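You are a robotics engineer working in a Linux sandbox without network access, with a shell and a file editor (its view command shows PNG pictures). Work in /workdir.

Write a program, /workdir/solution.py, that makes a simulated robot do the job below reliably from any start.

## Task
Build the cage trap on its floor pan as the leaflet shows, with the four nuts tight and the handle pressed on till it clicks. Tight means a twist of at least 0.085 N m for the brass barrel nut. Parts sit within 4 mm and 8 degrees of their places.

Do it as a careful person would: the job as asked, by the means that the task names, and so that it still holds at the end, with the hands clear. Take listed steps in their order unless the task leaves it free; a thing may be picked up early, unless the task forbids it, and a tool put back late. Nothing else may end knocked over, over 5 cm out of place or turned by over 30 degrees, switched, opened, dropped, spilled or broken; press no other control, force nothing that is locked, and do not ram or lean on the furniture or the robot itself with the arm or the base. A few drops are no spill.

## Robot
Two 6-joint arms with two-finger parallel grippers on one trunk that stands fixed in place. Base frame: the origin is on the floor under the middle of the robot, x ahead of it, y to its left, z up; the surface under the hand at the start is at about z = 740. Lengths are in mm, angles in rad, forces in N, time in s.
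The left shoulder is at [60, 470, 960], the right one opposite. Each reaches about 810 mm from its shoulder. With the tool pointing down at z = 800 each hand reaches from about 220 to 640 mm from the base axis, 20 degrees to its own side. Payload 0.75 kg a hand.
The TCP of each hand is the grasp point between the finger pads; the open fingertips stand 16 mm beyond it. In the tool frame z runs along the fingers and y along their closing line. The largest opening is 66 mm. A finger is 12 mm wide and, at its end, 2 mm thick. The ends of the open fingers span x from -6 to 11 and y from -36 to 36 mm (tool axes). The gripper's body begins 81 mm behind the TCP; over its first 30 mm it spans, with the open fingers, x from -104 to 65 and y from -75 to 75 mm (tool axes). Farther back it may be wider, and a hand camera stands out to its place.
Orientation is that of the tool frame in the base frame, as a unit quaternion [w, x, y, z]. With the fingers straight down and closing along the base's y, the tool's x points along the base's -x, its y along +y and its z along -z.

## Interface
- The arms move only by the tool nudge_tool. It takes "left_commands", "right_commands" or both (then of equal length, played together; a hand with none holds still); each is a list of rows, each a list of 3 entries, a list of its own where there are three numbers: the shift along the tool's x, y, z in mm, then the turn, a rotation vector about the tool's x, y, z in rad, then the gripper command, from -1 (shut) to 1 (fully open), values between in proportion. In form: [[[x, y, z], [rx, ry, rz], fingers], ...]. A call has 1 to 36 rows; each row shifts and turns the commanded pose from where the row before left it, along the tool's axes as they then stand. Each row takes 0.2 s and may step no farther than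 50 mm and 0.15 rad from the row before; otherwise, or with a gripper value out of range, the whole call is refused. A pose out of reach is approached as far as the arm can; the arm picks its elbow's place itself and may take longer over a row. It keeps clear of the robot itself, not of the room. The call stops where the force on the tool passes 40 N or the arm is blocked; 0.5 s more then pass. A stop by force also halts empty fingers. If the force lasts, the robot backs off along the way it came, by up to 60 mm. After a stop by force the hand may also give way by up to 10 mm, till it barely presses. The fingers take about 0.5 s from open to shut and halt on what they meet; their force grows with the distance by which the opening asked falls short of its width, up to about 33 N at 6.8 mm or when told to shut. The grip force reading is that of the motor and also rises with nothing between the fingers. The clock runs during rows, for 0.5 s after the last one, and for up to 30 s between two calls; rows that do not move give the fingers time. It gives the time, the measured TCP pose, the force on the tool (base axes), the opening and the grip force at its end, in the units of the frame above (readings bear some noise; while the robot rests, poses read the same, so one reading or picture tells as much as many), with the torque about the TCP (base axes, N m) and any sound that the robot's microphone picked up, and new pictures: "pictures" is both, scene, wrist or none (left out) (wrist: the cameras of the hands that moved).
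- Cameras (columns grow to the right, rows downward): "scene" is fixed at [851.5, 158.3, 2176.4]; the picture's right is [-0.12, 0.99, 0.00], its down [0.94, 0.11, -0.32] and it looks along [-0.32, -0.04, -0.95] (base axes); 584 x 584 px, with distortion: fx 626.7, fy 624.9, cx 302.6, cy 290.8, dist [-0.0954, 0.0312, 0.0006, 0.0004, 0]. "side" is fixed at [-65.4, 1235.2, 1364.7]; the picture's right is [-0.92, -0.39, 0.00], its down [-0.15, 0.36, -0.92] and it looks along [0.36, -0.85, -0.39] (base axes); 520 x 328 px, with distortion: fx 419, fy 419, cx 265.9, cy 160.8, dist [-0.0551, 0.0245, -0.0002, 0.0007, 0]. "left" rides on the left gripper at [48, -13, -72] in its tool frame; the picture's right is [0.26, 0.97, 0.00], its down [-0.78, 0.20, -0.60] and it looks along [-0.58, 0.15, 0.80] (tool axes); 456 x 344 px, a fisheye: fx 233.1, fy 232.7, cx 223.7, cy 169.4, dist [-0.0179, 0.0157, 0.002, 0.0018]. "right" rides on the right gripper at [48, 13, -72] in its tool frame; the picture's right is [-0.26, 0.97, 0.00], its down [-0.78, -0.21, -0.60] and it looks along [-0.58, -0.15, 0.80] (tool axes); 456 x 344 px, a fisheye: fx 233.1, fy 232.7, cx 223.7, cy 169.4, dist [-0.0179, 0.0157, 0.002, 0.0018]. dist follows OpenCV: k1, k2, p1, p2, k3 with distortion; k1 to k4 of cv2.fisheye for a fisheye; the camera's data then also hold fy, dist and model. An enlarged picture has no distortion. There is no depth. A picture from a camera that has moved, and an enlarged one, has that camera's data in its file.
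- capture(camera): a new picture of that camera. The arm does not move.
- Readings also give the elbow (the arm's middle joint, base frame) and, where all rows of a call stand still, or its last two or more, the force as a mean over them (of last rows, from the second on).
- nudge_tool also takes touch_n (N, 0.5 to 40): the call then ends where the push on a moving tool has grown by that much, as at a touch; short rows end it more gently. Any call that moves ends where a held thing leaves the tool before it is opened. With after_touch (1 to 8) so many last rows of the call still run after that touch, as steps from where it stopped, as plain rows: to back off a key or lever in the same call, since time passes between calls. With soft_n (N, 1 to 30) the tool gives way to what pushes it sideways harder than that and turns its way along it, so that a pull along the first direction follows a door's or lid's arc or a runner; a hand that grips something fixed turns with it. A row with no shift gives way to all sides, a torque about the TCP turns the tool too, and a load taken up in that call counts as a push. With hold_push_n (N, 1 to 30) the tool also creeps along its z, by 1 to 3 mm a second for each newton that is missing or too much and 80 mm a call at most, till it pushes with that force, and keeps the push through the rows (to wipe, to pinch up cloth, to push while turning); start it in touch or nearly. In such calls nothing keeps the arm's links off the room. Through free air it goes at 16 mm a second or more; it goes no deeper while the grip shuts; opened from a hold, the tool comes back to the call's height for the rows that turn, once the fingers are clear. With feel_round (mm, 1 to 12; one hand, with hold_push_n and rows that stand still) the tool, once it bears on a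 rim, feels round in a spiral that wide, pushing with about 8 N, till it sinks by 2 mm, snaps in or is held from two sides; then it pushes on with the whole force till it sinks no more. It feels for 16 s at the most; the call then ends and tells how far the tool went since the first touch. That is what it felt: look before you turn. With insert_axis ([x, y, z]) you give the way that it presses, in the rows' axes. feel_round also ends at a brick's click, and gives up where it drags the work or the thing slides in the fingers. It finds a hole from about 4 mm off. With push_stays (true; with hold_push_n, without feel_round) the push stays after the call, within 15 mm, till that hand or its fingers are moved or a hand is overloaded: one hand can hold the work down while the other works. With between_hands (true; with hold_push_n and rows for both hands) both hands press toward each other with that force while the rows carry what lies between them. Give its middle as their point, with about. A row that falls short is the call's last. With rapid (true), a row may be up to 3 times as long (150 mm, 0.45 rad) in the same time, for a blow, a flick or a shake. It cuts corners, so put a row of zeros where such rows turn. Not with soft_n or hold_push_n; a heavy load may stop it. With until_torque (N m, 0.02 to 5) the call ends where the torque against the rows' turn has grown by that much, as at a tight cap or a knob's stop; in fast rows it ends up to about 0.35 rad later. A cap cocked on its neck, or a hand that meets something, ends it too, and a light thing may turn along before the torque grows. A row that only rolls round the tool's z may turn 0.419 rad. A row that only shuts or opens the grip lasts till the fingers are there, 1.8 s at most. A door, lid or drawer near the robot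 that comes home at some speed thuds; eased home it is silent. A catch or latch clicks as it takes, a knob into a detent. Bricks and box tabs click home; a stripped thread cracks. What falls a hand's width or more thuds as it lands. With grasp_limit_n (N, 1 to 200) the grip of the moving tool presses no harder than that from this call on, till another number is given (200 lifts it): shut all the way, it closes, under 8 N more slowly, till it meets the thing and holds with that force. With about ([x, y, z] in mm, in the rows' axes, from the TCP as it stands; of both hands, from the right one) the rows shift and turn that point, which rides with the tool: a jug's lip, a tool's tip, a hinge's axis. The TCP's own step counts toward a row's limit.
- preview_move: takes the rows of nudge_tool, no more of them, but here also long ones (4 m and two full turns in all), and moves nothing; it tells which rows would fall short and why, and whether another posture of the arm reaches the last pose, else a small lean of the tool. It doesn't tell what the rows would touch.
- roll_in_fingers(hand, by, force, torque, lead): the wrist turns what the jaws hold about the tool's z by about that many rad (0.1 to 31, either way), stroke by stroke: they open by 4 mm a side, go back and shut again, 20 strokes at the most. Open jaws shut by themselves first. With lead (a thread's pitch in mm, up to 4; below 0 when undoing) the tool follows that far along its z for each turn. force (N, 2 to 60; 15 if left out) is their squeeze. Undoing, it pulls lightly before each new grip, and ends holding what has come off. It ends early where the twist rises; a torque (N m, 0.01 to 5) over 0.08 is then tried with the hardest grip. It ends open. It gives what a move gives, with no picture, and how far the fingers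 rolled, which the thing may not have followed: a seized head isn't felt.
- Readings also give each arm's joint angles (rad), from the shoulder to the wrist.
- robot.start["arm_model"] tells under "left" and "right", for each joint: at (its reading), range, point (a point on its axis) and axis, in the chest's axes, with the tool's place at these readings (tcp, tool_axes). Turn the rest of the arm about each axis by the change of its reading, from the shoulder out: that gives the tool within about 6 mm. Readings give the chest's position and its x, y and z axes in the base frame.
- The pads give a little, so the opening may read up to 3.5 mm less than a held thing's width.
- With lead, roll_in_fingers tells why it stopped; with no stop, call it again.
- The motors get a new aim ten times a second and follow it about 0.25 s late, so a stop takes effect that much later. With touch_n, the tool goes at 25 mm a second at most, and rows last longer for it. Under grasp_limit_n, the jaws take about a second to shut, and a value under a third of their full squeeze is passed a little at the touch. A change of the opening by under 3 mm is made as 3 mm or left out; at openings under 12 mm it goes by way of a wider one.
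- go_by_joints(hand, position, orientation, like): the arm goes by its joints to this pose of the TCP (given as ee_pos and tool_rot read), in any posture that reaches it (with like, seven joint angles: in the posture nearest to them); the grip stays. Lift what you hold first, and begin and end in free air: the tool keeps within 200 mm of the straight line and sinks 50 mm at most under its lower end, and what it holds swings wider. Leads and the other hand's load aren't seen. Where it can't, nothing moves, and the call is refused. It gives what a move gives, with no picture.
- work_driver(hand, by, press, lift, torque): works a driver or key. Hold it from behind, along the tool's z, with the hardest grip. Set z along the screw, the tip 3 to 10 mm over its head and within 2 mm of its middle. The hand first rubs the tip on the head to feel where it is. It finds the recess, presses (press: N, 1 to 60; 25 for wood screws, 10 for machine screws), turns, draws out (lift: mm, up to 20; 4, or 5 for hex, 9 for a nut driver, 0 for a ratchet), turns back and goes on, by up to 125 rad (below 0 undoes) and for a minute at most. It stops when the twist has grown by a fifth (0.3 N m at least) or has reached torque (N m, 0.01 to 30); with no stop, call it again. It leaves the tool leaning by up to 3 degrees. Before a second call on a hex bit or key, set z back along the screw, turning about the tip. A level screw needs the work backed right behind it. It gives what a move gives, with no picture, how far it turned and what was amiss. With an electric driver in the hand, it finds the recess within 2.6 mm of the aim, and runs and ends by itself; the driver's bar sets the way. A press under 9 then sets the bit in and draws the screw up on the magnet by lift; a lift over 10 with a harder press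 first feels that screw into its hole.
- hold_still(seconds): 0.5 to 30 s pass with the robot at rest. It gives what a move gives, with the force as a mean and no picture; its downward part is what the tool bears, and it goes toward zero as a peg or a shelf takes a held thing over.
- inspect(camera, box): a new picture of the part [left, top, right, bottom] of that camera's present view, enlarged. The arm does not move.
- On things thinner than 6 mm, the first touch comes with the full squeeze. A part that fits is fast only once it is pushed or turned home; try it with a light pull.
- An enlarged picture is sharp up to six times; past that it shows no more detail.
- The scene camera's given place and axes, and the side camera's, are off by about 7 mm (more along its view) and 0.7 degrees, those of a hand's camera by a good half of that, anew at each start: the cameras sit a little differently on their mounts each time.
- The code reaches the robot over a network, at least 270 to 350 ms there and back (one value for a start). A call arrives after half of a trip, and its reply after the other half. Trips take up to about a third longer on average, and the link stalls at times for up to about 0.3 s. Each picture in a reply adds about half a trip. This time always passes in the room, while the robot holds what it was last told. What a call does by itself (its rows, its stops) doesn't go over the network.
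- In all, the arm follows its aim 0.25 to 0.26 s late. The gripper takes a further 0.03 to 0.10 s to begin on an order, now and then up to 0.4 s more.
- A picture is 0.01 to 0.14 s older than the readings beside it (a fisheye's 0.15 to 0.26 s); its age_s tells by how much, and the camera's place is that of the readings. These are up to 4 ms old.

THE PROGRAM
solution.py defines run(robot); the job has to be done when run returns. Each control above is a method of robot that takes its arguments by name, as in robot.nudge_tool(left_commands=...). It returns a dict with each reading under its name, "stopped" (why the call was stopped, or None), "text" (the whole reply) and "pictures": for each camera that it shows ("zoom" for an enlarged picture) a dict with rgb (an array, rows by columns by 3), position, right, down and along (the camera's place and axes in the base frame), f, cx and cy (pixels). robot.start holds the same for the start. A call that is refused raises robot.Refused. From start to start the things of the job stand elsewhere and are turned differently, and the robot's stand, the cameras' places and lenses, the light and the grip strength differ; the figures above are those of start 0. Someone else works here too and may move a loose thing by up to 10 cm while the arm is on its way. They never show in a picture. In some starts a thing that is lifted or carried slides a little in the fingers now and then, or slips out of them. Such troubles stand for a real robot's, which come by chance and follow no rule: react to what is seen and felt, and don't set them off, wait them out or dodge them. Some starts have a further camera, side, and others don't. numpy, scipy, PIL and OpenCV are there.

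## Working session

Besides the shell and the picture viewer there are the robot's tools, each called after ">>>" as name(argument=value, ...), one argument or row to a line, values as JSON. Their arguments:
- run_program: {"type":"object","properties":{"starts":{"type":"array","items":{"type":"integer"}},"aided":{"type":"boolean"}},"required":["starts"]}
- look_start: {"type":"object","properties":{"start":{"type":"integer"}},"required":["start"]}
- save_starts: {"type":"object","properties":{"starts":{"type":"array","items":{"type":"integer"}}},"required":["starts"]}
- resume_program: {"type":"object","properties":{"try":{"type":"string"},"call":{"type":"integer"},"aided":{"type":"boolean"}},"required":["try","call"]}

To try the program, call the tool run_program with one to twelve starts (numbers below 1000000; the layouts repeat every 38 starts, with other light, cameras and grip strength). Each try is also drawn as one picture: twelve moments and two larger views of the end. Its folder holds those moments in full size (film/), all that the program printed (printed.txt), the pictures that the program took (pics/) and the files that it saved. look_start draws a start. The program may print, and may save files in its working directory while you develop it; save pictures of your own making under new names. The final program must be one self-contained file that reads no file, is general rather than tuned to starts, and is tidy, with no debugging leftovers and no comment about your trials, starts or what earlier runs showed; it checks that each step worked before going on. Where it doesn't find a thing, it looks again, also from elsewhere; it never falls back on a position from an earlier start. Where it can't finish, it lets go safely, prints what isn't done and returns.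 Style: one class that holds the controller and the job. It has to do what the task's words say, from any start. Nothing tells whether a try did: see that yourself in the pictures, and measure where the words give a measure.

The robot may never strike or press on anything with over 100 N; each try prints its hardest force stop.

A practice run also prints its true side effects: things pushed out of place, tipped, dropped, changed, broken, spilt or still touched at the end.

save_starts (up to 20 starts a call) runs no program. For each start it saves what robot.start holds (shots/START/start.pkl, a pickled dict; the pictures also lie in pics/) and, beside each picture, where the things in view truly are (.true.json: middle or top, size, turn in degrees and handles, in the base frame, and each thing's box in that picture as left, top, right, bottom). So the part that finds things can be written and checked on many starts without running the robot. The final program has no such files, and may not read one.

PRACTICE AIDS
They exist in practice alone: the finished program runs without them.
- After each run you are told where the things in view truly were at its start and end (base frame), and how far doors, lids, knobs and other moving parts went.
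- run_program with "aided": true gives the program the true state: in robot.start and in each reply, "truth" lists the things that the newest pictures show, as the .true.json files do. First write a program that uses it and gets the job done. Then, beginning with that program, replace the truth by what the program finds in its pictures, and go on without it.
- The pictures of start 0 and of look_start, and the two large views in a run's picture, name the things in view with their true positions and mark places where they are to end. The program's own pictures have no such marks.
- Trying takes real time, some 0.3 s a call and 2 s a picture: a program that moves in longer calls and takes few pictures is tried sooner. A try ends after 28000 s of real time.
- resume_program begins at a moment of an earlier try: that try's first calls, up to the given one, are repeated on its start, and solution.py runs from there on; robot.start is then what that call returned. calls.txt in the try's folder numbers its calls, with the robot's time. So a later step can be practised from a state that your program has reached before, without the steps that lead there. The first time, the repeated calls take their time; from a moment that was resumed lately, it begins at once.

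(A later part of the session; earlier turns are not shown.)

```bash
cd /workdir && cat dev/screen.py tools/off.py tools/t_find.py dev/harness.py dev/job.py; cat src/e_calib.py
```

```text
def mosaic(b, c):
    local = apply(inv(b.camera_pose(c)), grid(np.arange(-260, 201, 20), np.arange(-500, 501, 20), (-18, 40)))
    local = local[local[:, 2] > 0.4 * norm(local, axis=1)]
    size = np.array(c.lens['rgb'].shape[1::-1]); px = b.raw_pixels(c, local); px = px[((px > 0) & (px < size)).all(1)]
    side = 104 if c.moves else 132; step = side - 12; out = []
    for cell in np.unique((px - px.min(0)) // step, axis=0):
        corner = np.clip(px.min(0) + cell * step - 6, 0, size - side)
        p = b.robot.inspect(camera=c.name, box=[int(v) for v in (*corner, *(corner + side))])['pictures']['zoom']
        out.append(dict(jpg=cv2.imencode('.jpg', p['rgb'], [1, 97])[1], f=p['f'], cx=p['cx'], cy=p['cy'], box=[int(v) for v in (*corner, *(corner + side))]))
    return dict(camera=c.name, joints=[a.joints for a in b.arms], tiles=out)


def run(robot):
    b = Dev(robot)
    try:
        b.find_jig()
        for arm in b.arms: b.calibrate(arm); b.park(arm)
        b.M = [mosaic(b, c) for c in b.cameras]
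        b.save('screen'); b.M = []
        if START in (20, 23):
            b.survey()
            for p in b.parts:
                if not p.home and p.pose is not None and p.pose[0, 3] > 150: p.pose = None
            for part in [p for p in b.parts if p.home][::-1 if START == 20 else 1]:
                try:
                    if part.pose is None: continue
                    log('=====', part.shape.name)
                    m = b.plan(part, [varied(part.home, seat=None)], 99)
                    b.take(m.arm, part, m.hold)
                    b.glide(m.arm, rise(b.lift(part)) @ b.tool(m.arm), touching=True); part.entry = 0
                    b.glide(m.arm, rise(60) @ b.tool(m.arm))
                    b.put(m.arm, m.place)
                    if m.arm.held: b.put(m.arm, m.place)
                except RuntimeError as e:
                    print(part.shape.name, str(e)[:70])
                    b.recover(); b.robot.capture(camera='scene')
                    if part.pose is None and not any(b.confirm(part, place, b.cameras) for place in part.haunts[::-1]):
                        part.pose = None; print('  not back')
            for arm in b.arms: b.park(arm)
            b.M = [mosaic(b, c) for c in b.cameras]; b.save('after')
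    except Exception:
        log(traceback.format_exc()); print(traceback.format_exc()[-300:])
    log('END')
import sys,pickle,glob,json
sys.path.insert(0,'/workdir')
import core
from core import *
np.set_printoptions(precision=2,suppress=True,linewidth=200)
OFF={0:(0,0),1:(50,50),2:(100,-150),3:(50,-150),4:(0,50),5:(100,-100),6:(50,0),7:(0,-50),8:(0,-50),9:(50,-100),10:(50,-100),11:(50,0),12:(150,0),13:(100,-50),14:(50,-50),15:(0,0),16:(50,-50),17:(50,-50),18:(100,0),19:(50,-150)}
SURV=[1,2,3,4,5,7,10,12,14,16,18,19]
def truth(s):
    o=np.array([470+OFF[s][0],60+OFF[s][1],758.])
    return [dict(t,kit=np.array(t['centre'])-o) for t in json.load(open(f'/workdir/shots/{s}/pics/000_scene.true.json'))['things']]
def load(path,cls=None):
    cls=cls or TrapBuilder
    b=cls.__new__(cls); vars(b).update(pickle.load(open(glob.glob(path)[0],'rb')))
    for v in getattr(b,'V',[]): v.image=v.image.astype(np.float32)
    if isinstance(b.cameras,dict): b.scene=b.cameras['scene']; b.cameras=b.arms+[b.scene]
    return b
from off import *
import time,os
class B(TrapBuilder):
    def register(self,views): return True
    def look(self,camera,points,margin=12):
        for k,v in enumerate(self.V):
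            if v.camera is camera: return self.V.pop(k)
    def pictures(self,cameras,points,margin=12):
        n,p,vs=min(self.C,key=lambda c:norm(c[1][:2,3]-points[0,:2]))
        if norm(p[:2,3]-points[0,:2])>70: print('  stray',points[0],margin); return []
        for v in vs: v.image=v.image.astype(np.float32)
        return vs
    def recognise(self,views,form,spot,*a):
        t=time.time(); fit=super().recognise(views,form,spot,*a); os.environ.get('V') and print(form.name,spot,fit.pose[:3,3],round(fit.match,2)); view=max(views,key=lambda v:len(self.outline(v,form,fit.pose,self.kit_solids()).points))
        im=np.ascontiguousarray(np.clip(view.image,0,255).astype(np.uint8)[:,:,::-1]); c=self.project(view,apply(fit.pose,form.middle)); r=int(view.focal*(8+.6*np.ptp(form.corners,axis=0).max())/norm(spot-view.pose[:3,3])); k=150/(2*r)
        im=cv2.resize(cv2.getRectSubPix(im,(2*r,2*r),tuple(map(float,c))),(150,150),interpolation=cv2.INTER_AREA)
        for u,w in (self.outline(view,form,fit.pose,self.kit_solids()).pixels-c)*k+74.5: cv2.circle(im,(int(u*16),int(w*16)),4,(0,255,0) if fit.match>MATCH else (0,0,255),-1,cv2.LINE_AA,4)
        cv2.putText(im,f'{self.s} {form.name[-4:]} {fit.match:.2f} {np.degrees(np.arccos(fit.pose[2,2])):.0f}',(2,12),0,.42,(0,255,255)); cv2.putText(im,f'{time.time()-t:.1f}s {fit.count}',(2,146),0,.4,(0,255,255)); ims.append(im)
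        for v in views: v.maps={}
        return fit
F=dict(zip('tr cup gd post lp ep roof nut handle lever sh'.split(),[f for f,_,_ in leaflet()]))
ims=[];res=pickle.load(open('v/loose.pkl','rb'))
for s in [int(a) for a in sys.argv[1:]] or (1,2,4,7,10,14,16,19):
    b=load(f'/workdir/runs/014_start{s}/state/*survey.pkl',B); b.s=s; b.parts=[]
    P=lambda k,p=None: b.parts.append(Record(shape=F[k],pose=p))
    for k in range(4): P('post',shift([-85,-200-62*k,0])); P('nut')
    P('roof',shift([45,-300,12]));P('tr',shift([-145,122.5,8]));P('gd',shift([-105,315,0]));P('ep',shift([-105,385,0]));P('sh',shift([-105,245,0]))
    for x in (20,85): P('lp',shift([x,300,0])@turn(Z,np.pi/2))
    P('cup');P('lever');P('handle'); t=time.time()
    b.survey()
    print(s,round(time.time()-t,1),'missing',[p.shape.name for p in b.parts if p.pose is None],end=' err ')
    res[s]=[(p.shape.name,p.pose) for p in b.parts if p.shape.name in('nut','bait cup','lever','handle')]
    for t in truth(s):
        c=[apply(p.pose,p.shape.middle) for p in b.parts if p.pose is not None and p.shape.name in('nut','bait cup','lever') and t['name'].endswith(p.shape.name)]
        if c: print(t['name'].split()[-1],round(norm(np.array(c)-t['kit'],axis=1).min(),1),end=' ')
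    old=pickle.load(open('v/loose2.pkl','rb'))[s]; print('| vs old',end=' ')
    for p in b.parts:
        c=[norm(apply(q,p.shape.skin)[:,None]-apply(p.pose,p.shape.skin),axis=2).min(1).max() for n,q in old if n==p.shape.name and p.pose is not None]
        if c: print(round(min(c),1),end=' ')
    print(len(ims))
from mont import mont
mont(ims,'v/a.png',12)
import os, pickle, time, traceback, sys
np.set_printoptions(precision=2, suppress=True, linewidth=200)
START = int(os.getcwd().rsplit('start', 1)[1].split('_')[0]) if 'start' in os.getcwd() else -1


class Proxy:
    def __init__(self, robot):
        self._r = robot; self.start = robot.start; self.Refused = robot.Refused; self.n = 0; self.t = 0; self.truth = robot.start.get('truth')
        self.f = open('replies.txt', 'w')

    def __getattr__(self, k):
        def call(**kw):
            r = getattr(self._r, k)(**kw); self.n += 1; self.t = r.get('t', self.t)
            if r.get('truth'): self.truth = r['truth']
            extra = [l for l in r['text'].split('\n') if l and not l.startswith(('left_', 'right_', 't:', 'chest', 'truth'))]
            self.f.write(f"{self.n} {k} t={self.t} {' | '.join(extra)[:600]}\n"); self.f.flush()
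            if k != 'inspect' and (r['stopped'] or r.get('heard')): log('SOUND', r['stopped'], r.get('heard'))
            return r
        return call


OBS = open('obs.pkl', 'wb'); MOV = open('mov.pkl', 'wb'); LOG = open('log.txt', 'w'); T0 = time.time(); PX = None
def log(*a):
    print(f"[{PX.n if PX else 0} t{PX.t if PX else 0:.0f} w{time.time()-T0:.0f}]", *[round(float(x), 2) if isinstance(x, (float, np.floating)) else x for x in a], file=LOG, flush=True)


class Dev(TrapBuilder):
    shot = 0

    def __init__(self, robot):
        global PX
        PX = Proxy(robot)
        super().__init__(PX)

    def draw(self, views, form, pose, solids, tag, before=None):
        ims = []
        state = self.random.bit_generator.state
        for v in views:
            im = np.ascontiguousarray(v.image[:, :, ::-1].astype(np.uint8))
            if form is not None:
                for p, col in ((before, (255, 255, 0)), (pose, (0, 0, 255))):
                    if p is not None:
                        for u, w in self.outline(v, form, p, solids).pixels: cv2.circle(im, (int(u * 16), int(w * 16)), 10, col, -1, cv2.LINE_AA, 4)
            cv2.putText(im, f'{PX.n} {tag} {v.camera.name}', (3, 12), 0, .45, (0, 255, 255), 1)
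            ims.append(cv2.resize(im, (456 * im.shape[1] // im.shape[0], 456), interpolation=cv2.INTER_AREA))
        self.random.bit_generator.state = state
        os.makedirs('dbg', exist_ok=True); Dev.shot += 1
        if ims: cv2.imwrite(f'dbg/{PX.n:04d}_{Dev.shot:03d}_{tag.split()[0]}.jpg', np.hstack(ims), [1, 88])

    def register(self, views):
        p0 = views[0].pose; ok = super().register(views); f = self.lastfit
        log('register', views[0].camera.name, ok, 'match', f.match, f.count, 'step', f.step * [1, 1, 1, 1e3, 1e3, 1e3], 'moved', between(p0, views[0].pose) * [1, 1, 1, 1e3, 1e3, 1e3])
        self.draw(views, self.jig.shape, np.eye(4), self.kit_solids(self.jig), 'reg %.2f' % f.match)
        return ok

    def save(self, tag):
        d = {k: v for k, v in vars(self).items() if k not in ('robot', 'lastfit', 'fitlog', 'lastviews')}
        d['reply'] = {k: v for k, v in self.reply.items() if k != 'pictures'}
        os.makedirs('state', exist_ok=True); pickle.dump(d, open(f'state/{PX.n:04d}_{tag}.pkl', 'wb')); log('saved', tag)

    def load(self, path):
        vars(self).update(pickle.load(open(path, 'rb')))
        forms = {f.name: f for f, _, _ in leaflet()}
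        for p in self.parts + self.seats: p.shape = forms[p.shape.name]
        for s, new in zip(self.seats, [s for _, _, seats in leaflet() for s in seats]): vars(s).update(vars(new))
        self.jig.shape = jig(); self.note(self.robot.start)

    def true(self, part):
        """True centre (kit frame) of the nearest like thing."""
        if not PX.truth: return None
        if not hasattr(self, 'origin'):
            o = shift([60, 470, 960])[:3, 3] - self.arms[0].base[:3, 3]
            self.origin = np.r_[np.round((o[:2] - [470, 60]) / 50) * 50 + [470, 60], 758]
        c = [np.array(t.get('centre', t.get('top'))) - self.origin for t in PX.truth if part.shape.name.split()[-1] in t['name']]
        m = apply(part.pose, part.shape.middle)
        return min(c, key=lambda v: norm(v - m)) if c else None

    def force(self, arm):
        return np.array(self.reply[arm.name + '_ft_force']), np.array(self.reply[arm.name + '_wrist_torque'])

    def pictures(self, *a, **k):
        self.lastviews = super().pictures(*a, **k); return self.lastviews

    fitlog = []

    def align(self, *a, **k):
        self.lastfit = super().align(*a, **k); self.fitlog = self.fitlog[-3:] + [self.lastfit]; return self.lastfit

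    def observe(self, part, cameras, *a):
        p0 = part.pose; ok = super().observe(part, cameras, *a); who = sys._getframe(1).f_code.co_name; ms = ' '.join('%.2f' % f.match for f in self.fitlog)
        log('observe', who, part.shape.name, ok, 'match', ms, self.lastfit.count, 'step', (between(p0 @ shift(part.shape.middle), part.pose @ shift(part.shape.middle)) * MM).round(1),
            'at', apply(part.pose, part.shape.middle).round(1), 'true', self.true(part))
        self.draw(self.lastviews, part.shape, part.pose, self.kit_solids(part), f'{who} {part.shape.name} {ms}')
        views = [varied(v, image=cv2.imencode('.jpg', v.image.astype(np.uint8), [1, 96])[1], maps={}, camera=v.camera.name) for v in self.lastviews]
        pickle.dump(dict(n=PX.n, who=who, name=part.shape.name, before=p0, after=part.pose, ok=ok, args=a, views=views, solids=self.kit_solids(part), true=self.true(part)), OBS); OBS.flush()
        return ok

    def survey(self):
        super().survey()
        for p in self.parts:
            if not p.home: log('  part', p.shape.name, None if p.pose is None else (p.pose[:3, 3], p.pose[:3, 2]))

    def next_move(self, seat):
        t = time.process_time(); m = super().next_move(seat)
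        log('PLAN', m.part.shape.name, m.arm.name, 'pinch', apply(m.hold.pose, PINCH), 'z', (m.part.pose @ m.hold.pose)[:3, 2], '->', 'air' if m.place.aloft else '', m.place.pose[:3, 3],
            (m.place.pose @ m.hold.pose)[:3, 2], 'q', self.solve(m.arm, m.place.pose @ m.hold.pose), 'drop', m.place.drop, 'cost', m.cost, 'room', m.hold.room, 'cpu', time.process_time() - t)
        return m

    def follow(self, arm, postures, *a, **k):
        q0, c0 = arm.joints, arm.command; super().follow(arm, postures, *a, **k)
        pickle.dump(dict(n=PX.n, arm=arm.name, q0=q0, c0=c0, postures=postures, q=arm.joints, c=arm.command, k=k, mass=arm.held.shape.mass if arm.held else 0, x=arm.miss.copy(), who=sys._getframe(1).f_code.co_name), MOV); MOV.flush()
        who = '<'.join(f.name for f in traceback.extract_stack()[-2:-6:-1] if f.name not in ('advance', 'assemble', 'carry', 'run', 'build'))
        P = shift(PINCH); miss = between(self.tool(arm, postures[-1]) @ P, self.tool(arm) @ P) * MM
        log('   ', arm.name[0], who, len(postures), 'at', apply(self.tool(arm), PINCH).round(1), 'miss', miss.round(1), 'F', *self.force(arm), 'o', arm.opening,
            *(('part', arm.held.pose[:3, 3].round(1)) if arm.held else ()))

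    def shut(self, arm, *a, **k):
        try: super().shut(arm, *a, **k)
        finally: log('shut', arm.name, a, arm.opening, self.reply[arm.name + '_finger_force'], 'F', *self.force(arm))

    def recover(self, *a):
        log('RECOVER', traceback.format_exc().split('\n')[-2]); super().recover(*a)

    def advance(self, seat):
        if time.time() - T0 > 5400 or sum(s.failures for s in self.seats) > 16: raise ValueError('dev limit')
        if not seat.moves and not seat.failures: log('=====', seat.shape.name, seat.pose[:3, 3])
        super().advance(seat)
        if seat.done: self.save(seat.shape.name.split()[-1])


MM = np.array([1, 1, 1, 1e3, 1e3, 1e3])
def run(robot):
    b = Dev(robot)
    try:
        b.build()
    except Exception:
        log(traceback.format_exc()); print(traceback.format_exc()[-300:])
    log('END')
    def find_jig(self):
        """Swings the arms aside, searches the table for the jig and moves the origin of all poses to it."""
        for arm in self.arms:
            self.synchronise(arm, np.array([0.8 * arm.side, -0.25, 1.85, 0, 1.5, 0]))
        middle = shift([550, 0, 740 - TABLE])
        steps = grid(np.arange(-200, 201, 10), np.arange(-300, 301, 10), [0], [0], [0], np.arange(-0.4, 0.41, 0.04))
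        for _ in range(3):
            view = self.look(self.scene, apply(middle, self.jig.shape.corners), 200)
            lines = [self.outline(view, self.jig.shape, middle, [])]
            motions = motion(steps, middle[:3, 3])
            scores = np.concatenate([self.rate(lines, batch, 2, 300) for batch in np.array_split(motions, 60)])
            guess = motions[scores.argmax()] @ middle
            fit = self.align([view], self.jig.shape, guess, spread([10, 10, 20], 0.02), [])
            if fit.match > 0.45:
                break
        else:
            raise RuntimeError("the jig is not to be seen")
        eye = self.scene.base[:3, 3]
        yaw = np.arctan2(fit.pose[Y, X], fit.pose[X, X])
        self.scenery = STAND
        self.rebase(shift(apply(inv(fit.pose), eye)) @ turn(Z, -yaw) @ shift(-eye))
        self.scenery, self.board_start = self.scenery + ROOM, np.eye(4)

    def rebase(self, change):
        """Moves the robot, its cameras and the room in the kit frame."""
        self.scenery, self.board_start = placed(change, self.scenery), change @ self.board_start
        for camera in self.cameras:
            camera.base, camera.nominal_base = change @ camera.base, change @ camera.nominal_base
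            camera.sightings = [(joints, change @ pose, weight) for joints, pose, weight in camera.sightings]
        self.note(self.reply)

    def track_jig(self, cameras, least=1.0):
        """Keeps the origin on the jig, in case that has moved by at least so much."""
        views = self.pictures(cameras, self.jig.shape.corners, 40)
        stayed, moved = (self.align(views, self.jig.shape, np.eye(4), spread([mm, mm, 0.01], [1e-5, 1e-5, mm / 400]),
                                    self.kit_solids(self.jig)) for mm in (0.02, 12))
        if moved.match > max(stayed.match + 0.04 * least, MATCH) and not is_near(moved.pose, np.eye(4), least, least / 250):
            self.rebase(inv(moved.pose))

    def vantages(self, arm, target, ranges, elevations, count=1500):
        """Random postures from which the hand's camera has a point ahead of the fingers."""
        draw = self.random.uniform
        sights = (shift(target) @ turn(Z, draw(-np.pi, np.pi, count)) @ turn(Y, np.pi / 2 + draw(*elevations, count))
                  @ rise(-draw(*ranges, count)) @ turn(Z, draw(-np.pi, np.pi, count)))
        postures = self.solve(arm, sights @ turn(X, -0.38) @ inv(arm.mount))
        return postures[self.leeway(postures) > 0.1]

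    def calibrate(self, arm):
        """Looks at the pan from postures that tell most about the arm's errors, till these are known."""
        pan = grid((-85, 85), (-145, 145), (0, 100))
        for _ in range(20):
            if len(arm.sightings) == 9:
                return
            postures = self.vantages(arm, [0, 0, 30], (250, 380), (0.6, 1.5))[:80]
            doubts = np.array([self.camera_doubt(arm, joints) for joints in postures])
            worth = np.linalg.slogdet(doubts + 4 * JITTER)[1] - 0.6 * abs(postures - arm.joints).max(1)
            margin = 50.0 if len(arm.sightings) < 3 else 25.0
            for joints in postures[np.argsort(-worth)]:
                room = self.clearance(arm, joints, self.obstacles(arm), WIDE, limit=margin + 1)[0]
                if room > margin and (stops := self.route(arm, joints, margin=margin)):
                    self.traverse(arm, stops)
                    self.register([self.look(arm, pan)])
                    break
        raise RuntimeError(f"the {arm.name} arm could not be calibrated")
```

```bash
cd /workdir && cat src/h_job.py
```

```text
    # ------------------------------------------------------------ handling

    def make_way(self, arm, postures):
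        """Parks the other arm if it is idle and near these postures."""
        other = self.other(arm)
        if not other.held and self.clearance(arm, postures, self.arm_solids(other), WIDE, 21, True).min() < 20:
            self.park(other)

    def take(self, arm, part, hold):
        """Looks at a part from close by, then shuts the fingers on it."""
        giver, solids, expected = self.holder(part), self.kit_solids(part) + self.scenery, part.pose @ approach(hold).pose
        play = next((play for play in PLAYS if self.fits(arm, part.shape, part, approach(hold), play, solids)), 12)
        postures = self.solve(arm, self.stations(expected, 0, approach(hold).steep))
        self.make_way(arm, postures)
        self.travel(arm, postures[0], hold.width + play)
        if giver:
            self.gauge(giver)
        else:
            self.locate(part, [arm])
            part.haunts = [Record(pose=part.pose, entry=part.entry, drop=0, seat=None)]
        goal = part.pose @ approach(hold).pose
        if not (is_near(expected, goal, 3, 0.05) or is_near(expected, goal, 10, 0.15)
                and self.fits(arm, part.shape, part, varied(approach(hold), room=approach(hold).room - 2), play, solids)):
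            raise RuntimeError(f"the {part.shape.name} has shifted")
        self.glide(arm, backed(goal, BACK / 2, approach(hold).steep))
        self.glide(arm, goal, 10)
        self.settle(arm, goal, 1.6)
        self.shut(arm, hold.width, part.shape.squeeze)
        # The pads centre and square the part; it keeps only its offset in their plane.
        offset = between(shift(PINCH), inv(self.tool(arm)) @ goal @ shift(PINCH)) * IN_PADS
        arm.held, arm.grip, arm.width = part, motion(offset, PINCH) @ inv(hold.pose), hold.width
        arm.skew = between(shift(PINCH), inv(hold.pose) @ approach(hold).pose @ shift(PINCH))

    def locate(self, part, cameras):
        """Measures where a resting part is, and forgets its place if it is gone."""
        in_slot = spread([1, 2, 0.3], [0.05, 0.005, 0.015], part.pose)
        priors = (in_slot, in_slot) if part.shape.slotted and part.entry else (self.resting_prior(part.pose, 0.3), SHOVE)
        if not self.observe(part, cameras, *priors, apply(part.pose, part.shape.paint.mean(0))):
            part.pose, part.entry = None, 0
            raise RuntimeError(f"the {part.shape.name} is not where it was")

    def gauge(self, arm):
        """Measures how the held part sits in the fingers, and tells whether it has stayed put there."""
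        part, tool, before = arm.held, self.tool(arm), arm.grip
        skew = np.kron(np.eye(2), tool[:3, :3]) @ arm.skew
        if not self.observe(part, self.arms, spread([1.5, 0.5, 1.5], [0.008, 0.04, 0.012], tool),
                            spread([7, 0, 7], [0, 0.2, 0], tool) + 0.4 * np.outer(skew, skew), apply(tool, PINCH)):
            raise RuntimeError(f"the {part.shape.name} is not to be seen in the {arm.name} hand")
        arm.grip = inv(self.tool(arm)) @ part.pose
        return is_near(inv(before), inv(arm.grip), 3.5, 0.08)

    def feel_round(self, arm, goal, radius):
        """Circles and twists the held part a little round a pose, so that it finds its way in."""
        phase = np.linspace(0, 1, 14)[1:]
        angle = self.random.uniform(0, 2 * np.pi) + 13 * phase
        twist = np.sin(0.6 * angle) / max(abs(arm.held.shape.corners[:, :2]).max(), 30)
        steps = radius * np.sqrt(abs(np.sin(np.pi * phase)))[:, None] * np.c_[
            np.cos(angle), np.sin(angle), np.zeros((len(phase), 3)), twist]
        self.follow(arm, self.solve(arm, motion(steps, goal[:3, 3]) @ goal @ inv(arm.grip)), touching=True)

    @staticmethod
    def zigzag(form, ledge, side=1, scale=1.0):
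        """The poses that take a panel's lower corners past a ledge and into their grooves, one after the other."""
        across, first, second = np.transpose([(-2.5, 4, 14), (-2.5, -0.5, 9.5), (-2.5, -5, 5), (0, -5.5, 4.5),
                                              (2, -6, 4), (2, -6.5, 0), (2, -7, -3.5), (1, -8, -7), (0, -9, -9)])
        return (ledge @ shift(np.c_[side * across, 0 * across, scale * (first + second) / 2])
                @ turn(Y, side * scale * (second - first) / np.ptp(form.corners[:, X])))

    def offer(self, arm, place):
        """Brings the held part to its entry, and a panel on into its grooves."""
        form, entry = arm.held.shape, rise(place.entry) @ place.pose
        tools = (self.zigzag(form, entry) if form.slotted else [rise(3) @ entry]) @ inv(arm.grip)
        self.glide(arm, tools[0], 8)
        if place.entry:
            self.settle(arm, tools[0], np.array([1, 1, 2.5]) + 0.5 * form.slotted, apply(arm.grip, form.corners[::2]))
        if form.slotted:
            self.follow(arm, self.solve(arm, tools[1:]), touching=True)

    def lower(self, arm, place):
        """Lowers the held part into its place, feeling round where it sticks."""
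        part, form, grip, stalls, inside = arm.held, arm.held.shape, arm.grip, 0, place.entry < 13

        def heights():
            return (apply(part.pose, form.corners) - apply(place.pose, form.corners))[:, Z]

        def is_inside():
            self.gauge(arm)
            play = 3.5 if heights().mean() < place.entry - 6 else 11
            if np.ptp(heights()) > 8 + 100 * form.lean or not is_near(
                    rise(heights().mean()) @ place.pose, part.pose, play, 0.1 + form.lean):
                raise RuntimeError(f"the {form.name} has missed its way in")
            if norm((arm.grip - grip)[:3, Z]) > 0.25:
                raise RuntimeError(f"the {form.name} has turned in the fingers")
            return heights().max() < place.entry - 3

        while heights().mean() > 2.2 and (stalls < 2 or heights().min() > 0.5):
            inside = inside or (heights().mean() < place.entry - 6 and is_inside())
            stride = 15 if inside and place.entry > 20 else 6
            aim = max(heights().mean() - stride, 0 if place.drop else -2.8)
            self.glide(arm, rise(aim) @ place.pose @ inv(arm.grip), 8, touching=True)
            if heights().mean() > max(aim + (5 if stride > 6 and aim > 0 else 2.8), 2.2):
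                stalls += 1
                if stalls > 7:
                    raise RuntimeError(f"the {form.name} sticks {heights().mean():.0f} mm above its place")
                inside = is_inside() or inside
                if form.slotted:
                    ledge = rise(heights().max()) @ place.pose @ shift([0, (0, 0, 2, -2)[stalls // 2], 0])
                    poses = self.zigzag(form, ledge, (-1) ** stalls, 0.7)
                    self.follow(arm, self.solve(arm, np.r_[poses[:1], poses] @ inv(arm.grip)), touching=True)
                else:
                    self.feel_round(arm, rise(max(heights().mean() - 3, aim)) @ place.pose, 1.2 + 0.4 * stalls)
        if place.entry and norm(between(place.pose, part.pose)[:2]) > 5.5:
            raise RuntimeError(f"the {form.name} has come down beside its place")

    def put(self, arm, place):
        """Puts the held part into a place, lets go and checks that it is there; one that has slid needs a new plan first."""
        part, entered = arm.held, self.is_entered(arm.held, place)
        postures = self.solve(arm, self.stations(place.pose @ inv(arm.grip), self.lift(place)))
        self.make_way(arm, postures)
        if not entered:
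            self.travel(arm, postures[-1])
        self.watch(self.other(arm), apply(part.pose, part.shape.paint), self.tool(arm)[:3, Y], keep_off=postures[:3:2])
        part.haunts[1:] = [place]
        if not self.gauge(arm):
            return
        try:
            if entered:
                self.glide(arm, rise(part.pose[Z, 3] - place.pose[Z, 3]) @ place.pose @ inv(arm.grip), touching=True)
            else:
                self.offer(arm, place)
            self.clicked = False
            self.lower(arm, place)
            if place.seat and part.shape.snaps:
                self.press(arm, place)
                place.seat.part = part
        except RuntimeError:
            self.follow(arm, arm.joints[None], touching=True)
            self.glide(arm, rise(place.pose[Z, 3] + self.lift(place) - part.pose[Z, 3]) @ self.tool(arm), touching=True)
            raise
        self.loosen(arm, arm.width + 10)
        part.pose, part.entry = rise(-place.drop) @ place.pose, place.entry + place.drop
        self.back_off(arm)
        if not self.confirm(part, place, self.arms):
            raise RuntimeError(f"the {part.shape.name} is not to be seen where it was put")
        if place.seat and not place.seat.part:
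            raise RuntimeError(f"the {part.shape.name} does not sit as it should")

    def confirm(self, part, place, cameras):
        """Whether a part is to be seen about a place. If that is a seat, and it sits well there, it now fills it."""
        rest = rise(-place.drop) @ place.pose
        part.pose, part.entry = rest, place.entry + place.drop
        seen = self.observe(part, cameras, spread(1, 0.015), spread([4, 4, 4 + place.drop / 3], 0.1))
        if seen and place.seat and not part.shape.snaps and is_near(rest, part.pose, *SEATED):
            place.seat.part = part
        return seen

    @staticmethod
    def is_entered(part, place):
        """Whether a part is already on the rod or in the grooves that lead to a place."""
        offset = between(place.pose, part.pose)
        return (norm(offset[:2]) < 2.5 and offset[Z] < place.entry - 8
                and norm(part.pose[:3, Z] - place.pose[:3, Z]) < 0.04)

    def press(self, arm, place):
        """Pushes the held part straight down, harder and harder, till it clicks."""
        for force in (14, 28, 38, 46, 54):  # friction takes over a third of it
            if not self.clicked:
                posture = self.solve(arm, rise(arm.held.pose[Z, 3] - place.pose[Z, 3]) @ place.pose @ inv(arm.grip))
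                torque = gravity_torque(posture, -force / 9.81)
                push = np.clip(5 * (torque - gravity_torque(posture, 0)), -1, 1)
                with contextlib.suppress(RuntimeError):  # a stop by force may come with the click
                    self.send(arm, np.linspace(arm.command, posture - SAG * torque - push * STICTION, 4)[1:])
        if not self.clicked:
            raise RuntimeError(f"the {arm.held.shape.name} has not clicked")

    def carry(self, move):
        """Makes a planned move: takes the part up if need be, then puts it down or hands it over."""
        part, arm = move.part, move.arm
        if not arm.held:
            self.take(arm, part, move.hold)
            self.glide(arm, rise(5 if self.is_entered(part, move.place) else self.lift(part)) @ self.tool(arm), touching=True)
            part.entry = 0
        if move.place.aloft:
            posture = self.solve(arm, move.place.pose @ inv(arm.grip))
            self.make_way(arm, posture)
            self.travel(arm, posture)
            self.take(self.other(arm), part, move.next_hold)
            self.loosen(arm, arm.width + 14)
            self.back_off(arm)
        else:
            self.put(arm, move.place)

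    # ------------------------------------------------------------ nuts

    def best_stroke(self, seat):
        """The arm, the grasp and the angles of the clockwise stroke round a nut that turns it fastest, if there is one."""
        solids, strokes = self.kit_solids() + self.scenery, []
        for arm, hold in itertools.product(self.arms, grasps(14, [(0, 0, 10.5)], [0], 60, depth=1)):
            angles = -np.arange(0, 4 * np.pi, 0.4 / (1 + 2.5 * abs(hold.pose[X, Z])))
            postures = self.solve(arm, seat @ turn(Z, angles) @ hold.pose, 0)
            free = (self.leeway(postures) > 0.08) & (abs(np.diff(postures, axis=0, prepend=9)).max(1) < 0.6)
            if free.any():
                free[free] = self.clearance(arm, postures[free], solids, 26, limit=1) > 0
            for is_free, run in itertools.groupby(range(len(free)), free.__getitem__):
                if is_free and (span := np.ptp(run := angles[list(run)])) > 0.8:
                    strokes.append((span / (len(run) + 9), arm, hold, run))
        return max(strokes, key=lambda stroke: stroke[0], default=())[1:]

    def wring(self, arm, tools):
        """Turns a nut through these tool poses with the hardest grip, and tells whether it has resisted.

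        A tight nut shows in the twist about its axis, and in the jaws riding up and down on its knurls.
        """
        self.settle(arm, tools[0], 1.3)
        self.shut(arm, 14, 200)
        twists, openings = [], []
        for tool in tools[1:]:
            self.follow(arm, self.solve(arm, tool)[None], touching=True)
            force, torque = (self.reply[arm.name + key] for key in ("_ft_force", "_wrist_torque"))
            twists.append((torque - np.cross(tool[:3, :3] @ PINCH, force) / 1000)[Z])
            openings.append(arm.opening)
        self.follow(arm, self.solve(arm, tools[-2::-1]), 26)
        return max(twists) > TIGHT and np.ptp(openings) > 0.15 and min(openings) > 11

    def spin(self, arm, tools, sink, height, way):
        """Screws a nut from a height down by a way (mm) with a light grip, in strokes that sink by so much each."""
        self.settle(arm, rise(max(height, 0)) @ tools[0], 2)
        heights = height - sink * (np.arange(np.ceil(way / sink))[:, None] + np.linspace(0, 1, len(tools)))
        strokes = self.solve(arm, rise(heights.clip(0) - 0.5) @ tools)
        self.follow(arm, np.concatenate([strokes[:, 1:], strokes[:, -2::-1]], 1).reshape(-1, 6),
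                    np.tile(np.repeat([0, 26], len(tools) - 1), len(strokes)), touching=True, grasp_limit_n=8)
        self.synchronise(arm, self.at_ease(arm))

    def tighten(self, part, rod):
        """Runs a nut down its rod, then turns it tight."""
        seat = shift([*rod, NUT_SEAT])
        if not (stroke := self.best_stroke(seat)):
            raise RuntimeError("no hand can turn the nut")
        arm, hold, angles = stroke
        postures = self.solve(arm, seat @ turn(Z, angles[::2]) @ hold.pose)

        def measure():
            self.observe(part, self.arms, spread([0.4, 0.4, 1.5], 0.01), spread([1, 1, 2], 0))
            return apply(part.pose, part.shape.middle)[Z] - part.shape.middle[Z] - NUT_SEAT

        self.make_way(arm, postures)
        self.travel(arm, self.solve(arm, rise(30) @ self.tool(arm, postures[0])), 26)
        self.watch(self.other(arm), apply(rise(12) @ part.pose, part.shape.corners), np.zeros(3), elevations=(0.1, 0.45),
                   keep_off=postures)
        height = measure()
        seat[:2, 3] += np.clip(apply(part.pose, part.shape.middle)[:2] - rod, -1.5, 1.5)
        tools, twist = (seat @ turn(Z, some) @ hold.pose for some in (angles, angles[0] - np.linspace(0, 0.8, 8)))
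        self.glide(arm, rise(height) @ tools[0], 10)
        datum, way = max(height - THREAD, 0), 0
        for _ in range(9):
            if way < 1.9 and height < 1.6 and self.wring(arm, twist) and self.wring(arm, twist):
                self.glide(arm, rise(30) @ self.tool(arm))
                self.synchronise(arm, self.at_ease(arm))
                return
            way = np.clip(height - datum + 0.3, 0.4, 1.9)
            self.spin(arm, tools, np.ptp(angles) * PITCH / (2 * np.pi), height, way)
            height = measure()
        raise RuntimeError("the nut does not get tight")

    # ------------------------------------------------------------ the board

    def is_too_far(self, seat):
        """Whether the board has to come nearer, and still may, for the hands to work at a seat."""
        if self.board_start[X, 3] > DRAW - 10 or min(arm.base[X, 3] for arm in self.arms) > -490:
            return False
        form, goals, solids, self.daring = seat.shape, self.goals(seat), self.kit_solids() + self.scenery, DARING[0]
        if seat.part:
            return form.name == "nut" and not self.best_stroke(rise(-THREAD) @ seat.pose)
        return seat.moves + seat.failures > 7 or not any(
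            self.fits(self.arms[a], form, goals[k], form.grasps[g], 10, solids)
            for a, k, g in ranked(self.efforts(form, goals, form.grasps, form.lean)))

    def grip_board(self, arm):
        """Grips a rack, a peg or the foot of a post at the arm's own end of the board."""
        holds, place, solids = list(self.jig.shape.grasps), site(0, 0, 0), self.kit_solids() + self.scenery
        for part in self.spares():
            holds += placed(part.pose, grasps(20, [(0, -3, 18)], (0, 180), 75)) * (part.entry == PEG_TOP)
        for a, _, g in ranked(self.efforts(self.jig.shape, [place], holds, 0, 0.1)):
            goal, width = holds[g].pose, holds[g].width
            if self.arms[a] is arm and arm.side * goal[Y, 3] > 230 and self.fits(arm, self.jig.shape, place, holds[g], 14, solids):
                self.travel(arm, self.solve(arm, backed(goal, BACK, 0)), width + 14)
                self.glide(arm, goal, 10)
                self.settle(arm, goal, 1.6)
                self.shut(arm, width, 200)
                return self.tool(arm)
        raise RuntimeError(f"the {arm.name} hand finds no hold on the board")

    def draw_board(self):
        """Draws the board a little nearer with both hands, once the parts that lie beside it have been put onto it."""
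        strays = [part for part in self.spares() if self.holder(part) or apply(part.pose, part.shape.skin)[:, Z].min() < -5]
        if move := self.clearing_move(sorted(strays, key=lambda part: not self.holder(part))):
            self.carry(move)
            return
        if strays:
            raise RuntimeError(f"the {strays[0].shape.name} cannot be put onto the board")
        grips, leads = [self.grip_board(arm) for arm in self.arms], np.zeros((2, 3))
        ways = [DRAW - (self.board_start @ grip - grip)[X, 3] for grip in grips]

        def moves():
            return np.array([(self.tool(arm) - grip)[:3, 3] for arm, grip in zip(self.arms, grips)])

        try:
            while (rests := ways + moves()[:, X]).max() > 3 and rests.min() > -2 and abs(leads - moves()).max() < 25:
                a = rests.argmax()
                leads[a] -= 3, 0, 0.3 * moves()[a, Z]
                self.follow(self.arms[a], self.solve(self.arms[a], shift(leads[[a]]) @ grips[a]), touching=True)
        finally:
            self.rebase(shift(-moves().mean(0) * [1, 1, 0]))
        for arm in self.arms:
            self.loosen(arm, arm.opening + 14)
        for arm in self.arms:
            self.back_off(arm)
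            self.watch(arm, SPIKES, np.zeros(3), (300, 400), (0.8, 1.3), stay=False)
        self.track_jig(self.arms, 0)

    # ------------------------------------------------------------ the job

    def prepare(self):
        self.find_jig()
        for arm in self.arms:
            self.calibrate(arm)
            self.park(arm)
        self.survey()

    def is_cut_off(self, part):
        """Whether the trap, once built, would keep the hands from a loose part."""
        if part.home or distance([TRAP], part.pose[None, :3, 3], 150.0)[0] > 140:
            return False
        seat, scenery = next(seat for seat in self.seats[::-1] if seat.shape is part.shape), self.scenery
        self.scenery = scenery + [TRAP]
        move = self.plan(part, self.goals(seat), makeshifts=[])
        self.scenery = scenery
        return not move or move.cost > 5

    def clearing_move(self, parts):
        """A move that brings one of these parts toward a handy place, or None."""
        for part, self.daring in itertools.product(parts, DARING):
            if move := self.plan_aside(part):
                return move
        return None

    def next_move(self, seat):
        """The move that best brings on the filling of a seat, or clears the way for it."""
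        spares = self.spares(seat.shape)
        in_the_way = [arm.held for arm in self.arms if arm.held and arm.held.shape is not seat.shape]
        if seat.shape.name == "corner post" and len(spares) == len(RODS) and seat.moves < 8:
            in_the_way += [part for part in self.spares() if not self.holder(part) and self.is_cut_off(part)]
        held = [part for part in spares if self.holder(part)]
        detour = -10 if held and seat.failures % 4 == 3 and seat.just_failed else 3 + 2 * seat.moves
        if not held and (move := self.clearing_move(in_the_way)):
            return move
        for self.daring in DARING:
            if moves := list(filter(None, (self.plan(part, self.goals(seat), detour) for part in held or spares))):
                return min(moves, key=lambda move: move.cost - 9 * self.is_entered(move.part, seat)
                           + 7 * is_upright(move.part.pose))
            if move := next(filter(None, map(self.plan_aside, held or spares)), None):
                return move
        raise RuntimeError(f"there is no way to bring the {seat.shape.name} to its place")

    def advance(self, seat):
        """Takes the next step toward having a seat's part fast in it."""
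        self.track_jig([self.scene])
        if not seat.part:
            self.seek(seat.shape)
        if self.is_too_far(seat):
            self.draw_board()
        elif not seat.part:
            self.carry(self.next_move(seat))
        else:
            if seat.shape.name == "nut":
                self.tighten(seat.part, seat.pose[:2, 3])
            seat.done = True

    def recover(self):
        """Takes stock after a failed step: what has left a hand has to be sought anew, and empty hands draw back."""
        for arm in self.arms:
            self.synchronise(arm, self.at_ease(arm))
            if arm.held and arm.opening < max(arm.width - 6, 0.9):
                lost, arm.held = arm.held, None
                lost.pose, lost.entry = lost.pose if self.holder(lost) else None, 0
            if not arm.held and not arm.jaws:
                self.loosen(arm, arm.opening + 10)
            if not arm.held and self.clearance(arm, arm.joints, self.obstacles(arm), arm.opening)[0] < 8:
                self.back_off(arm)

    def assemble(self):
        """Fills the seats in their order, trying again after whatever goes wrong."""
        while seat := next((seat for seat in self.seats if not seat.done), None):
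            if seat.failures > 11 or seat.moves > 16:
                raise RuntimeError(f"the {seat.shape.name} does not get to its place")
            self.whim = 0.5 * seat.failures
            try:
                self.advance(seat)
                seat.moves, seat.just_failed = seat.moves + 1, False
            except RuntimeError as error:
                print(f"Trying again, since {error}.")
                seat.failures, seat.just_failed = seat.failures + 1, True
                with contextlib.suppress(RuntimeError):
                    self.recover()

    def withdraw(self):
        """Sets aside whatever the hands still hold, and brings them clear of the work."""
        for arm in self.arms * 5:
            with contextlib.suppress(RuntimeError, self.robot.Refused):
                self.recover()
                if arm.held and (move := self.plan_aside(arm.held)):
                    self.carry(move)
                else:
                    self.park(arm)

    def build(self):
        try:
            self.prepare()
            self.assemble()
        except (RuntimeError, self.robot.Refused) as error:
            print(f"Stopped, since {error}. Not done: {', '.join(seat.shape.name for seat in self.seats if not seat.done)}.")
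        if self.scenery:
            self.withdraw()


def run(robot):
    TrapBuilder(robot).build()
```

```bash
cd /workdir && cat src/g_plan.py; ls runs/025_start*/state/
```

```text
    # ------------------------------------------------------------ planning

    def holder(self, part):
        return next((arm for arm in self.arms if arm.held is part), None)

    @staticmethod
    def stations(tools, lift, steep=0.0):
        """The tool's poses on its way in to a grip, and up again with the part."""
        return np.stack([backed(tools, BACK, steep), backed(tools, BACK / 3, steep), tools,
                         rise(lift / 3) @ tools, rise(lift) @ tools])

    @staticmethod
    def lift(place):
        return 0 if place.aloft else place.entry + HOVER

    @staticmethod
    def goals(seat):
        """The places at which a part may be let go so as to end in a seat."""
        return [Record(pose=rise(drop) @ seat.pose @ like, entry=seat.entry - drop, aloft=False, drop=drop,
                       cost=drop / 8, seat=seat) for like in seat.shape.likes for drop in seat.shape.drops]

    def efforts(self, form, places, holds, lean, slack=0.0):
        """How awkward each arm finds each grasp at each place; infinite if it takes more lean or leaves less slack."""
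        poses = np.array([hold.pose for hold in holds])
        tools = np.array([place.pose for place in places])[:, None] @ poses
        entries, costs = np.transpose([(place.entry, place.cost) for place in places])[..., None]
        off_centre = norm((apply(poses, PINCH) - form.middle)[:, :2], axis=1)
        costs = costs + [hold.cost for hold in holds] + off_centre / 100 + tools[..., Z, Z] + 1
        efforts = np.full((2,) + costs.shape, np.inf)
        some = (tools[..., Z, :3] @ skin(PALM, 999).T).min(-1) + tools[..., Z, 3] > TABLE
        for arm, effort in zip(self.arms * int(some.any()), efforts):
            stations = np.stack([tools[some], (rise(entries + 4) @ tools)[some]])
            leeway = self.leeway(self.solve(arm, stations, lean)).min(0)
            strain = 0.15 / np.clip(leeway + 0.05, 0.05, 0.6) + shortfall(inv(arm.base) @ stations).max(0).clip(0) / 4
            effort[some] = np.where(leeway > slack, costs[some] + strain, np.inf)
        return efforts

    def fits(self, arm, form, place, hold, play, solids):
        """Whether the arm has room among solids to take or leave a part at a place, its jaws this much wider."""
        postures = self.solve(arm, self.stations(place.pose @ hold.pose, self.lift(place), hold.steep))
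        throat = apply(self.tool(arm, postures[2]), THROAT * [1, hold.width + play, 1])
        return self.leeway(postures).min() > -0.01 and distance(solids, throat, 3.0).min() > 2 and all(
            self.clearance(arm, some, solids + placed(place.pose, form.solids), hold.width + play, limit=1).min()
            > hold.room - self.daring for some in (postures[2], postures))

    def can_pass(self, form, place, *grips):
        """Whether two arms can hold a part at once, and each come and go, without touching."""
        for moving, still in itertools.permutations(grips):
            solids = self.arm_solids(still.arm, self.solve(still.arm, place.pose @ still.hold.pose), still.hold.width)
            if not self.fits(moving.arm, form, place, moving.hold, 20, grown(solids, 4)):
                return False
        return True

    def stopovers(self, part, count=120):
        """Random free places where a part can change its grasp: on the board, or in the air between the arms."""
        draw, form, solids = self.random.uniform, part.shape, self.kit_solids(part)[1:]
        headings, middle = turn(Z, draw(0, 2 * np.pi, count)), (self.arms[0].base + self.arms[1].base)[:3, 3] / 2
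        tilts = turn(Y, draw(-2, 2, count) * (np.arange(count) % 2)) @ turn(Z, draw(0, 2 * np.pi, count))
        flying = shift(middle + draw((230, -130, 20), (390, 130, 110), (count, 3))) @ headings @ tilts @ shift(-form.middle)
        standing = shift(draw((-175, -400, 0), (-20, 210, 0), (count, 3))) @ headings
        kinds = [(flying, True, 0, 40)] + [(standing, False, 0, 14)] * (not form.slotted)
        if side := np.round(part.pose[Z, X]) * (not form.slotted):
            kinds.append((standing @ rise(2 - (side * form.corners[:, X]).min()) @ turn(Y, -side * np.pi / 2), False, 2, 20))
        return [Record(pose=pose, entry=0, aloft=aloft, drop=drop, seat=None, cost=least / gap + drop)
                for poses, aloft, drop, least in kinds for pose in poses
                if (gap := distance(solids, apply(pose, form.skin[::1 + len(form.skin) // 400]), 50.0).min()) > least]

    def improvise(self, arm, part, solids, holds):
        """Grasps for a part that lies cramped or far away: some of one width, shifted and skewed bit by bit till they fit."""
        own, limits = placed(part.pose, part.shape.solids), np.array([4, 2, 3.5, 0.5, 0.2, 0.4])
        poses, opening = part.pose @ np.array([hold.pose for hold in holds]), holds[0].width + min(PLAYS)
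        draw = self.random.uniform

        def rate(picks, steps, stations=(0, 1, 2, 4)):
            """The score and the room of each varied grasp; a step's last component is the steepness of the way in."""
            tools = poses[picks] @ motion(steps[:, :6] * limits, PINCH)
            postures = self.solve(arm, self.stations(tools, self.lift(part), 4 * steps[:, 6] ** 2))
            lack = shortfall(inv(arm.base) @ tools).clip(0) + 100 * (0.01 - self.leeway(postures).min(0)).clip(0)
            gaps = distance(own, apply(tools, BITE.reshape(-1, 3) * [1, opening, 1]).reshape(-1, 3))
            bite = opening * (0.5 - gaps).clip(0, 1).reshape(-1, *BITE.shape[:2]).mean(2).max(1)
            lack += 1.5 * (holds[0].width - 1.5 - bite).clip(0)
            room = np.where(lack < 20, 1.0, -99)
            for station, some in itertools.product(stations, map(list, itertools.batched(np.flatnonzero(lack < 20), 200))):
                room[some] = room[some].clip(max=self.clearance(arm, postures[station, some], solids + own, opening, 1))
            return np.c_[room - lack - 0.5 * (steps ** 2).sum(1) * bool(stations), room]

        picks, steps = self.random.integers(len(holds), size=40000), draw(-1, 1, (40000, 7))
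        steps = np.clip(steps * draw(0, 1.6, (len(steps), 1)) * [0.7, 0.5, 0.7, 1.5, 1, 1, 1], -1, 1)
        kept = np.argsort(shortfall(inv(arm.base) @ poses[picks] @ motion(steps[:, :6] * limits, PINCH)).clip(0))[:8000]
        for stations, count in (((), 3000), ((2,), 200)):
            kept = kept[np.argsort(-rate(picks[kept], steps[kept], stations)[:, 0])[:count]]
        picks, steps, ratings = picks[kept], steps[kept], rate(picks[kept], steps[kept])
        for size in np.geomspace(0.3, 0.03, 14):
            order = np.argsort(-ratings[:, 0])
            distinct = order[np.sort(np.unique(picks[order], return_index=True)[1])[:8]]
            kept = np.r_[distinct, order[:10]]
            parents = np.tile(kept, 7)
            tries = np.clip(steps[parents] + self.random.normal(0, size, (len(parents), 7)), -1, 1)
            ratings = np.r_[ratings[kept], rate(picks[parents], tries)]
            picks, steps = picks[np.r_[kept, parents]], np.r_[steps[kept], tries]
        for pick, step, room in zip(picks[:len(distinct)], steps, (ratings[:, 1] - 0.8).clip(-6, 0)):
            hold, change = varied(holds[pick], room=room, cost=holds[pick].cost + 3 * step @ step - 2 * room), step[:6] * limits
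            yield varied(hold, pose=hold.pose @ motion(change * IN_PADS, PINCH),
                         approach=varied(hold, pose=hold.pose @ motion(change, PINCH), steep=4 * step[6] ** 2))

    def plan(self, part, goals, detour=3.0, makeshifts=None):
        """A part's next move toward one of the goals, or None; it goes to a stopover if that saves this much effort."""
        form, holder, solids, room = part.shape, self.holder(part), self.kit_solids(part) + self.scenery, {}
        holds = form.grasps + ([varied(form.grasps[0], pose=inv(holder.grip), width=holder.width, room=-1)]
                               if holder else makeshifts or [])
        if holder:
            starts = np.full((2, len(holds), 1), np.inf)
            starts[int(holder is self.arms[1]), -1] = 0
        else:
            starts = self.efforts(form, [part], list(map(approach, holds)), LEAN)[:, 0, :, None] + list(PLAYS.values())
        starts += self.whim * self.random.random((2, len(holds), 1))
        ends = self.efforts(form, goals, holds, form.lean).transpose(0, 2, 1)

        def has_room(a, hold, place, play):
            key = (a, play, hold.width, *(place.pose @ hold.pose).round(2).flat)
            if key not in room:
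                room[key] = self.fits(self.arms[a], form, place, hold, play, solids)
            return room[key]

        @functools.cache
        def can_start(a, g, p):
            return holder or has_room(a, approach(holds[g]), part, list(PLAYS)[p])

        def can_end(a, g, k):
            return has_room(a, holds[g], goals[k], 10)

        def grips(costs, works, count):
            """The easiest grip that works, or so many of them, above all those that suit the way the part lies."""
            found, tools = {}, part.pose @ np.array([hold.pose for hold in holds])[:, None]
            luck = self.random.exponential(1.5, (2, len(holds), 1)) + 8 * abs(tools[..., Z, Y]) + tools[..., Z, Z].clip(-0.6)
            for a, g, k in ranked(costs + (count > 1) * luck):
                if len(found) < count and (a, g) not in found and works(a, g, k):
                    found[a, g] = Record(arm=self.arms[a], hold=holds[g], cost=costs[a, g, k])
            return list(found.values())

        first = grips(starts, can_start, 1)
        if makeshifts is None and not (first and first[0].cost < 6):
            kinds = [list(kind) for _, kind in itertools.groupby(form.grasps, lambda hold: hold.width)]
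            return self.plan(part, goals, detour, [hold for arm in self.arms for kind in kinds
                                                   for hold in self.improvise(arm, part, solids, kind)])
        last = first and grips(ends, can_end, 1)
        if not last:
            return None
        direct = next((Record(part=part, arm=self.arms[a], hold=holds[g], place=goals[k], cost=starts[a, g, p] + ends[a, g, k])
                       for a, g, p, k in ranked(starts[..., None] + ends[:, :, None])
                       if can_start(a, g, p) and can_end(a, g, k)), None)
        cost = first[0].cost + last[0].cost + detour
        if direct and direct.cost < cost:
            return direct
        move = self.plan_stopover(part, grips(starts, can_start, 70), grips(ends, can_end, 70), solids)
        return varied(move, cost=cost) if move else direct

    def plan_stopover(self, part, firsts, seconds, solids):
        """The move to the best place where one of the first grips can change to one of the second, or None."""
        form, places, legs, hands, sides = part.shape, self.stopovers(part), [], [], []
        for grips in (firsts, seconds):
            holds = [grip.hold for grip in grips]
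            sides.append(np.array([int(grip.arm is self.arms[1]) for grip in grips]))
            legs.append(self.efforts(form, places, holds, 0, 0.15)[sides[-1], :, np.arange(len(grips))].T
                        + [2 * grip.cost for grip in grips])
            hands.append(apply(np.array([hold.pose for hold in holds]), PINCH - grid([0], [0], (0, 40, 110))))
        gaps = (norm(hands[0][:, None] - hands[1], axis=-1) / (22, 55, 150)).min(-1)
        costs = legs[0][:, :, None] + legs[1][:, None]
        costs[[place.aloft for place in places]] += np.where((gaps > 1) & (sides[0][:, None] != sides[1]), 4 / (1 + gaps), np.inf)

        @functools.cache
        def has_room(v, leg, k):
            grip = (firsts, seconds)[leg][k]
            return self.fits(grip.arm, form, places[v], grip.hold, 16, solids)

        passes = ((places[v], firsts[g], seconds[h]) for v, g, h in ranked(costs + self.random.exponential(1, costs.shape))[:20000]
                  if has_room(v, 0, g) and has_room(v, 1, h))
        for place, first, second in itertools.islice(passes, 1500):
            if not place.aloft or self.can_pass(form, place, first, second):
                return Record(part=part, arm=first.arm, hold=first.hold, place=place, next_hold=second.hold)
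        return None

    def plan_aside(self, part):
        """The next move that brings a part to a handy place: back into its rack, or onto the board before the pan."""
        places = [place for place in self.stopovers(part, 400)
                  if not (place.aloft or place.drop) and place.pose[X, 3] < -125 and place.pose[Y, 3] < 50][:40]
        return self.plan(part, places + [varied(part.home, seat=None)] if part.home else places, 10)
runs/025_start20/state/:
0070_screen.pkl
0331_after.pkl

runs/025_start23/state/:
0072_screen.pkl
0383_after.pkl

runs/025_start24/state/:
0071_screen.pkl

runs/025_start25/state/:
0070_screen.pkl

runs/025_start26/state/:
0074_screen.pkl

runs/025_start27/state/:
0068_screen.pkl

runs/025_start28/state/:
0077_screen.pkl

runs/025_start29/state/:
0069_screen.pkl

runs/025_start30/state/:
0073_screen.pkl

runs/025_start31/state/:
0073_screen.pkl

runs/025_start32/state/:
0070_screen.pkl

runs/025_start33/state/:
0069_screen.pkl
```

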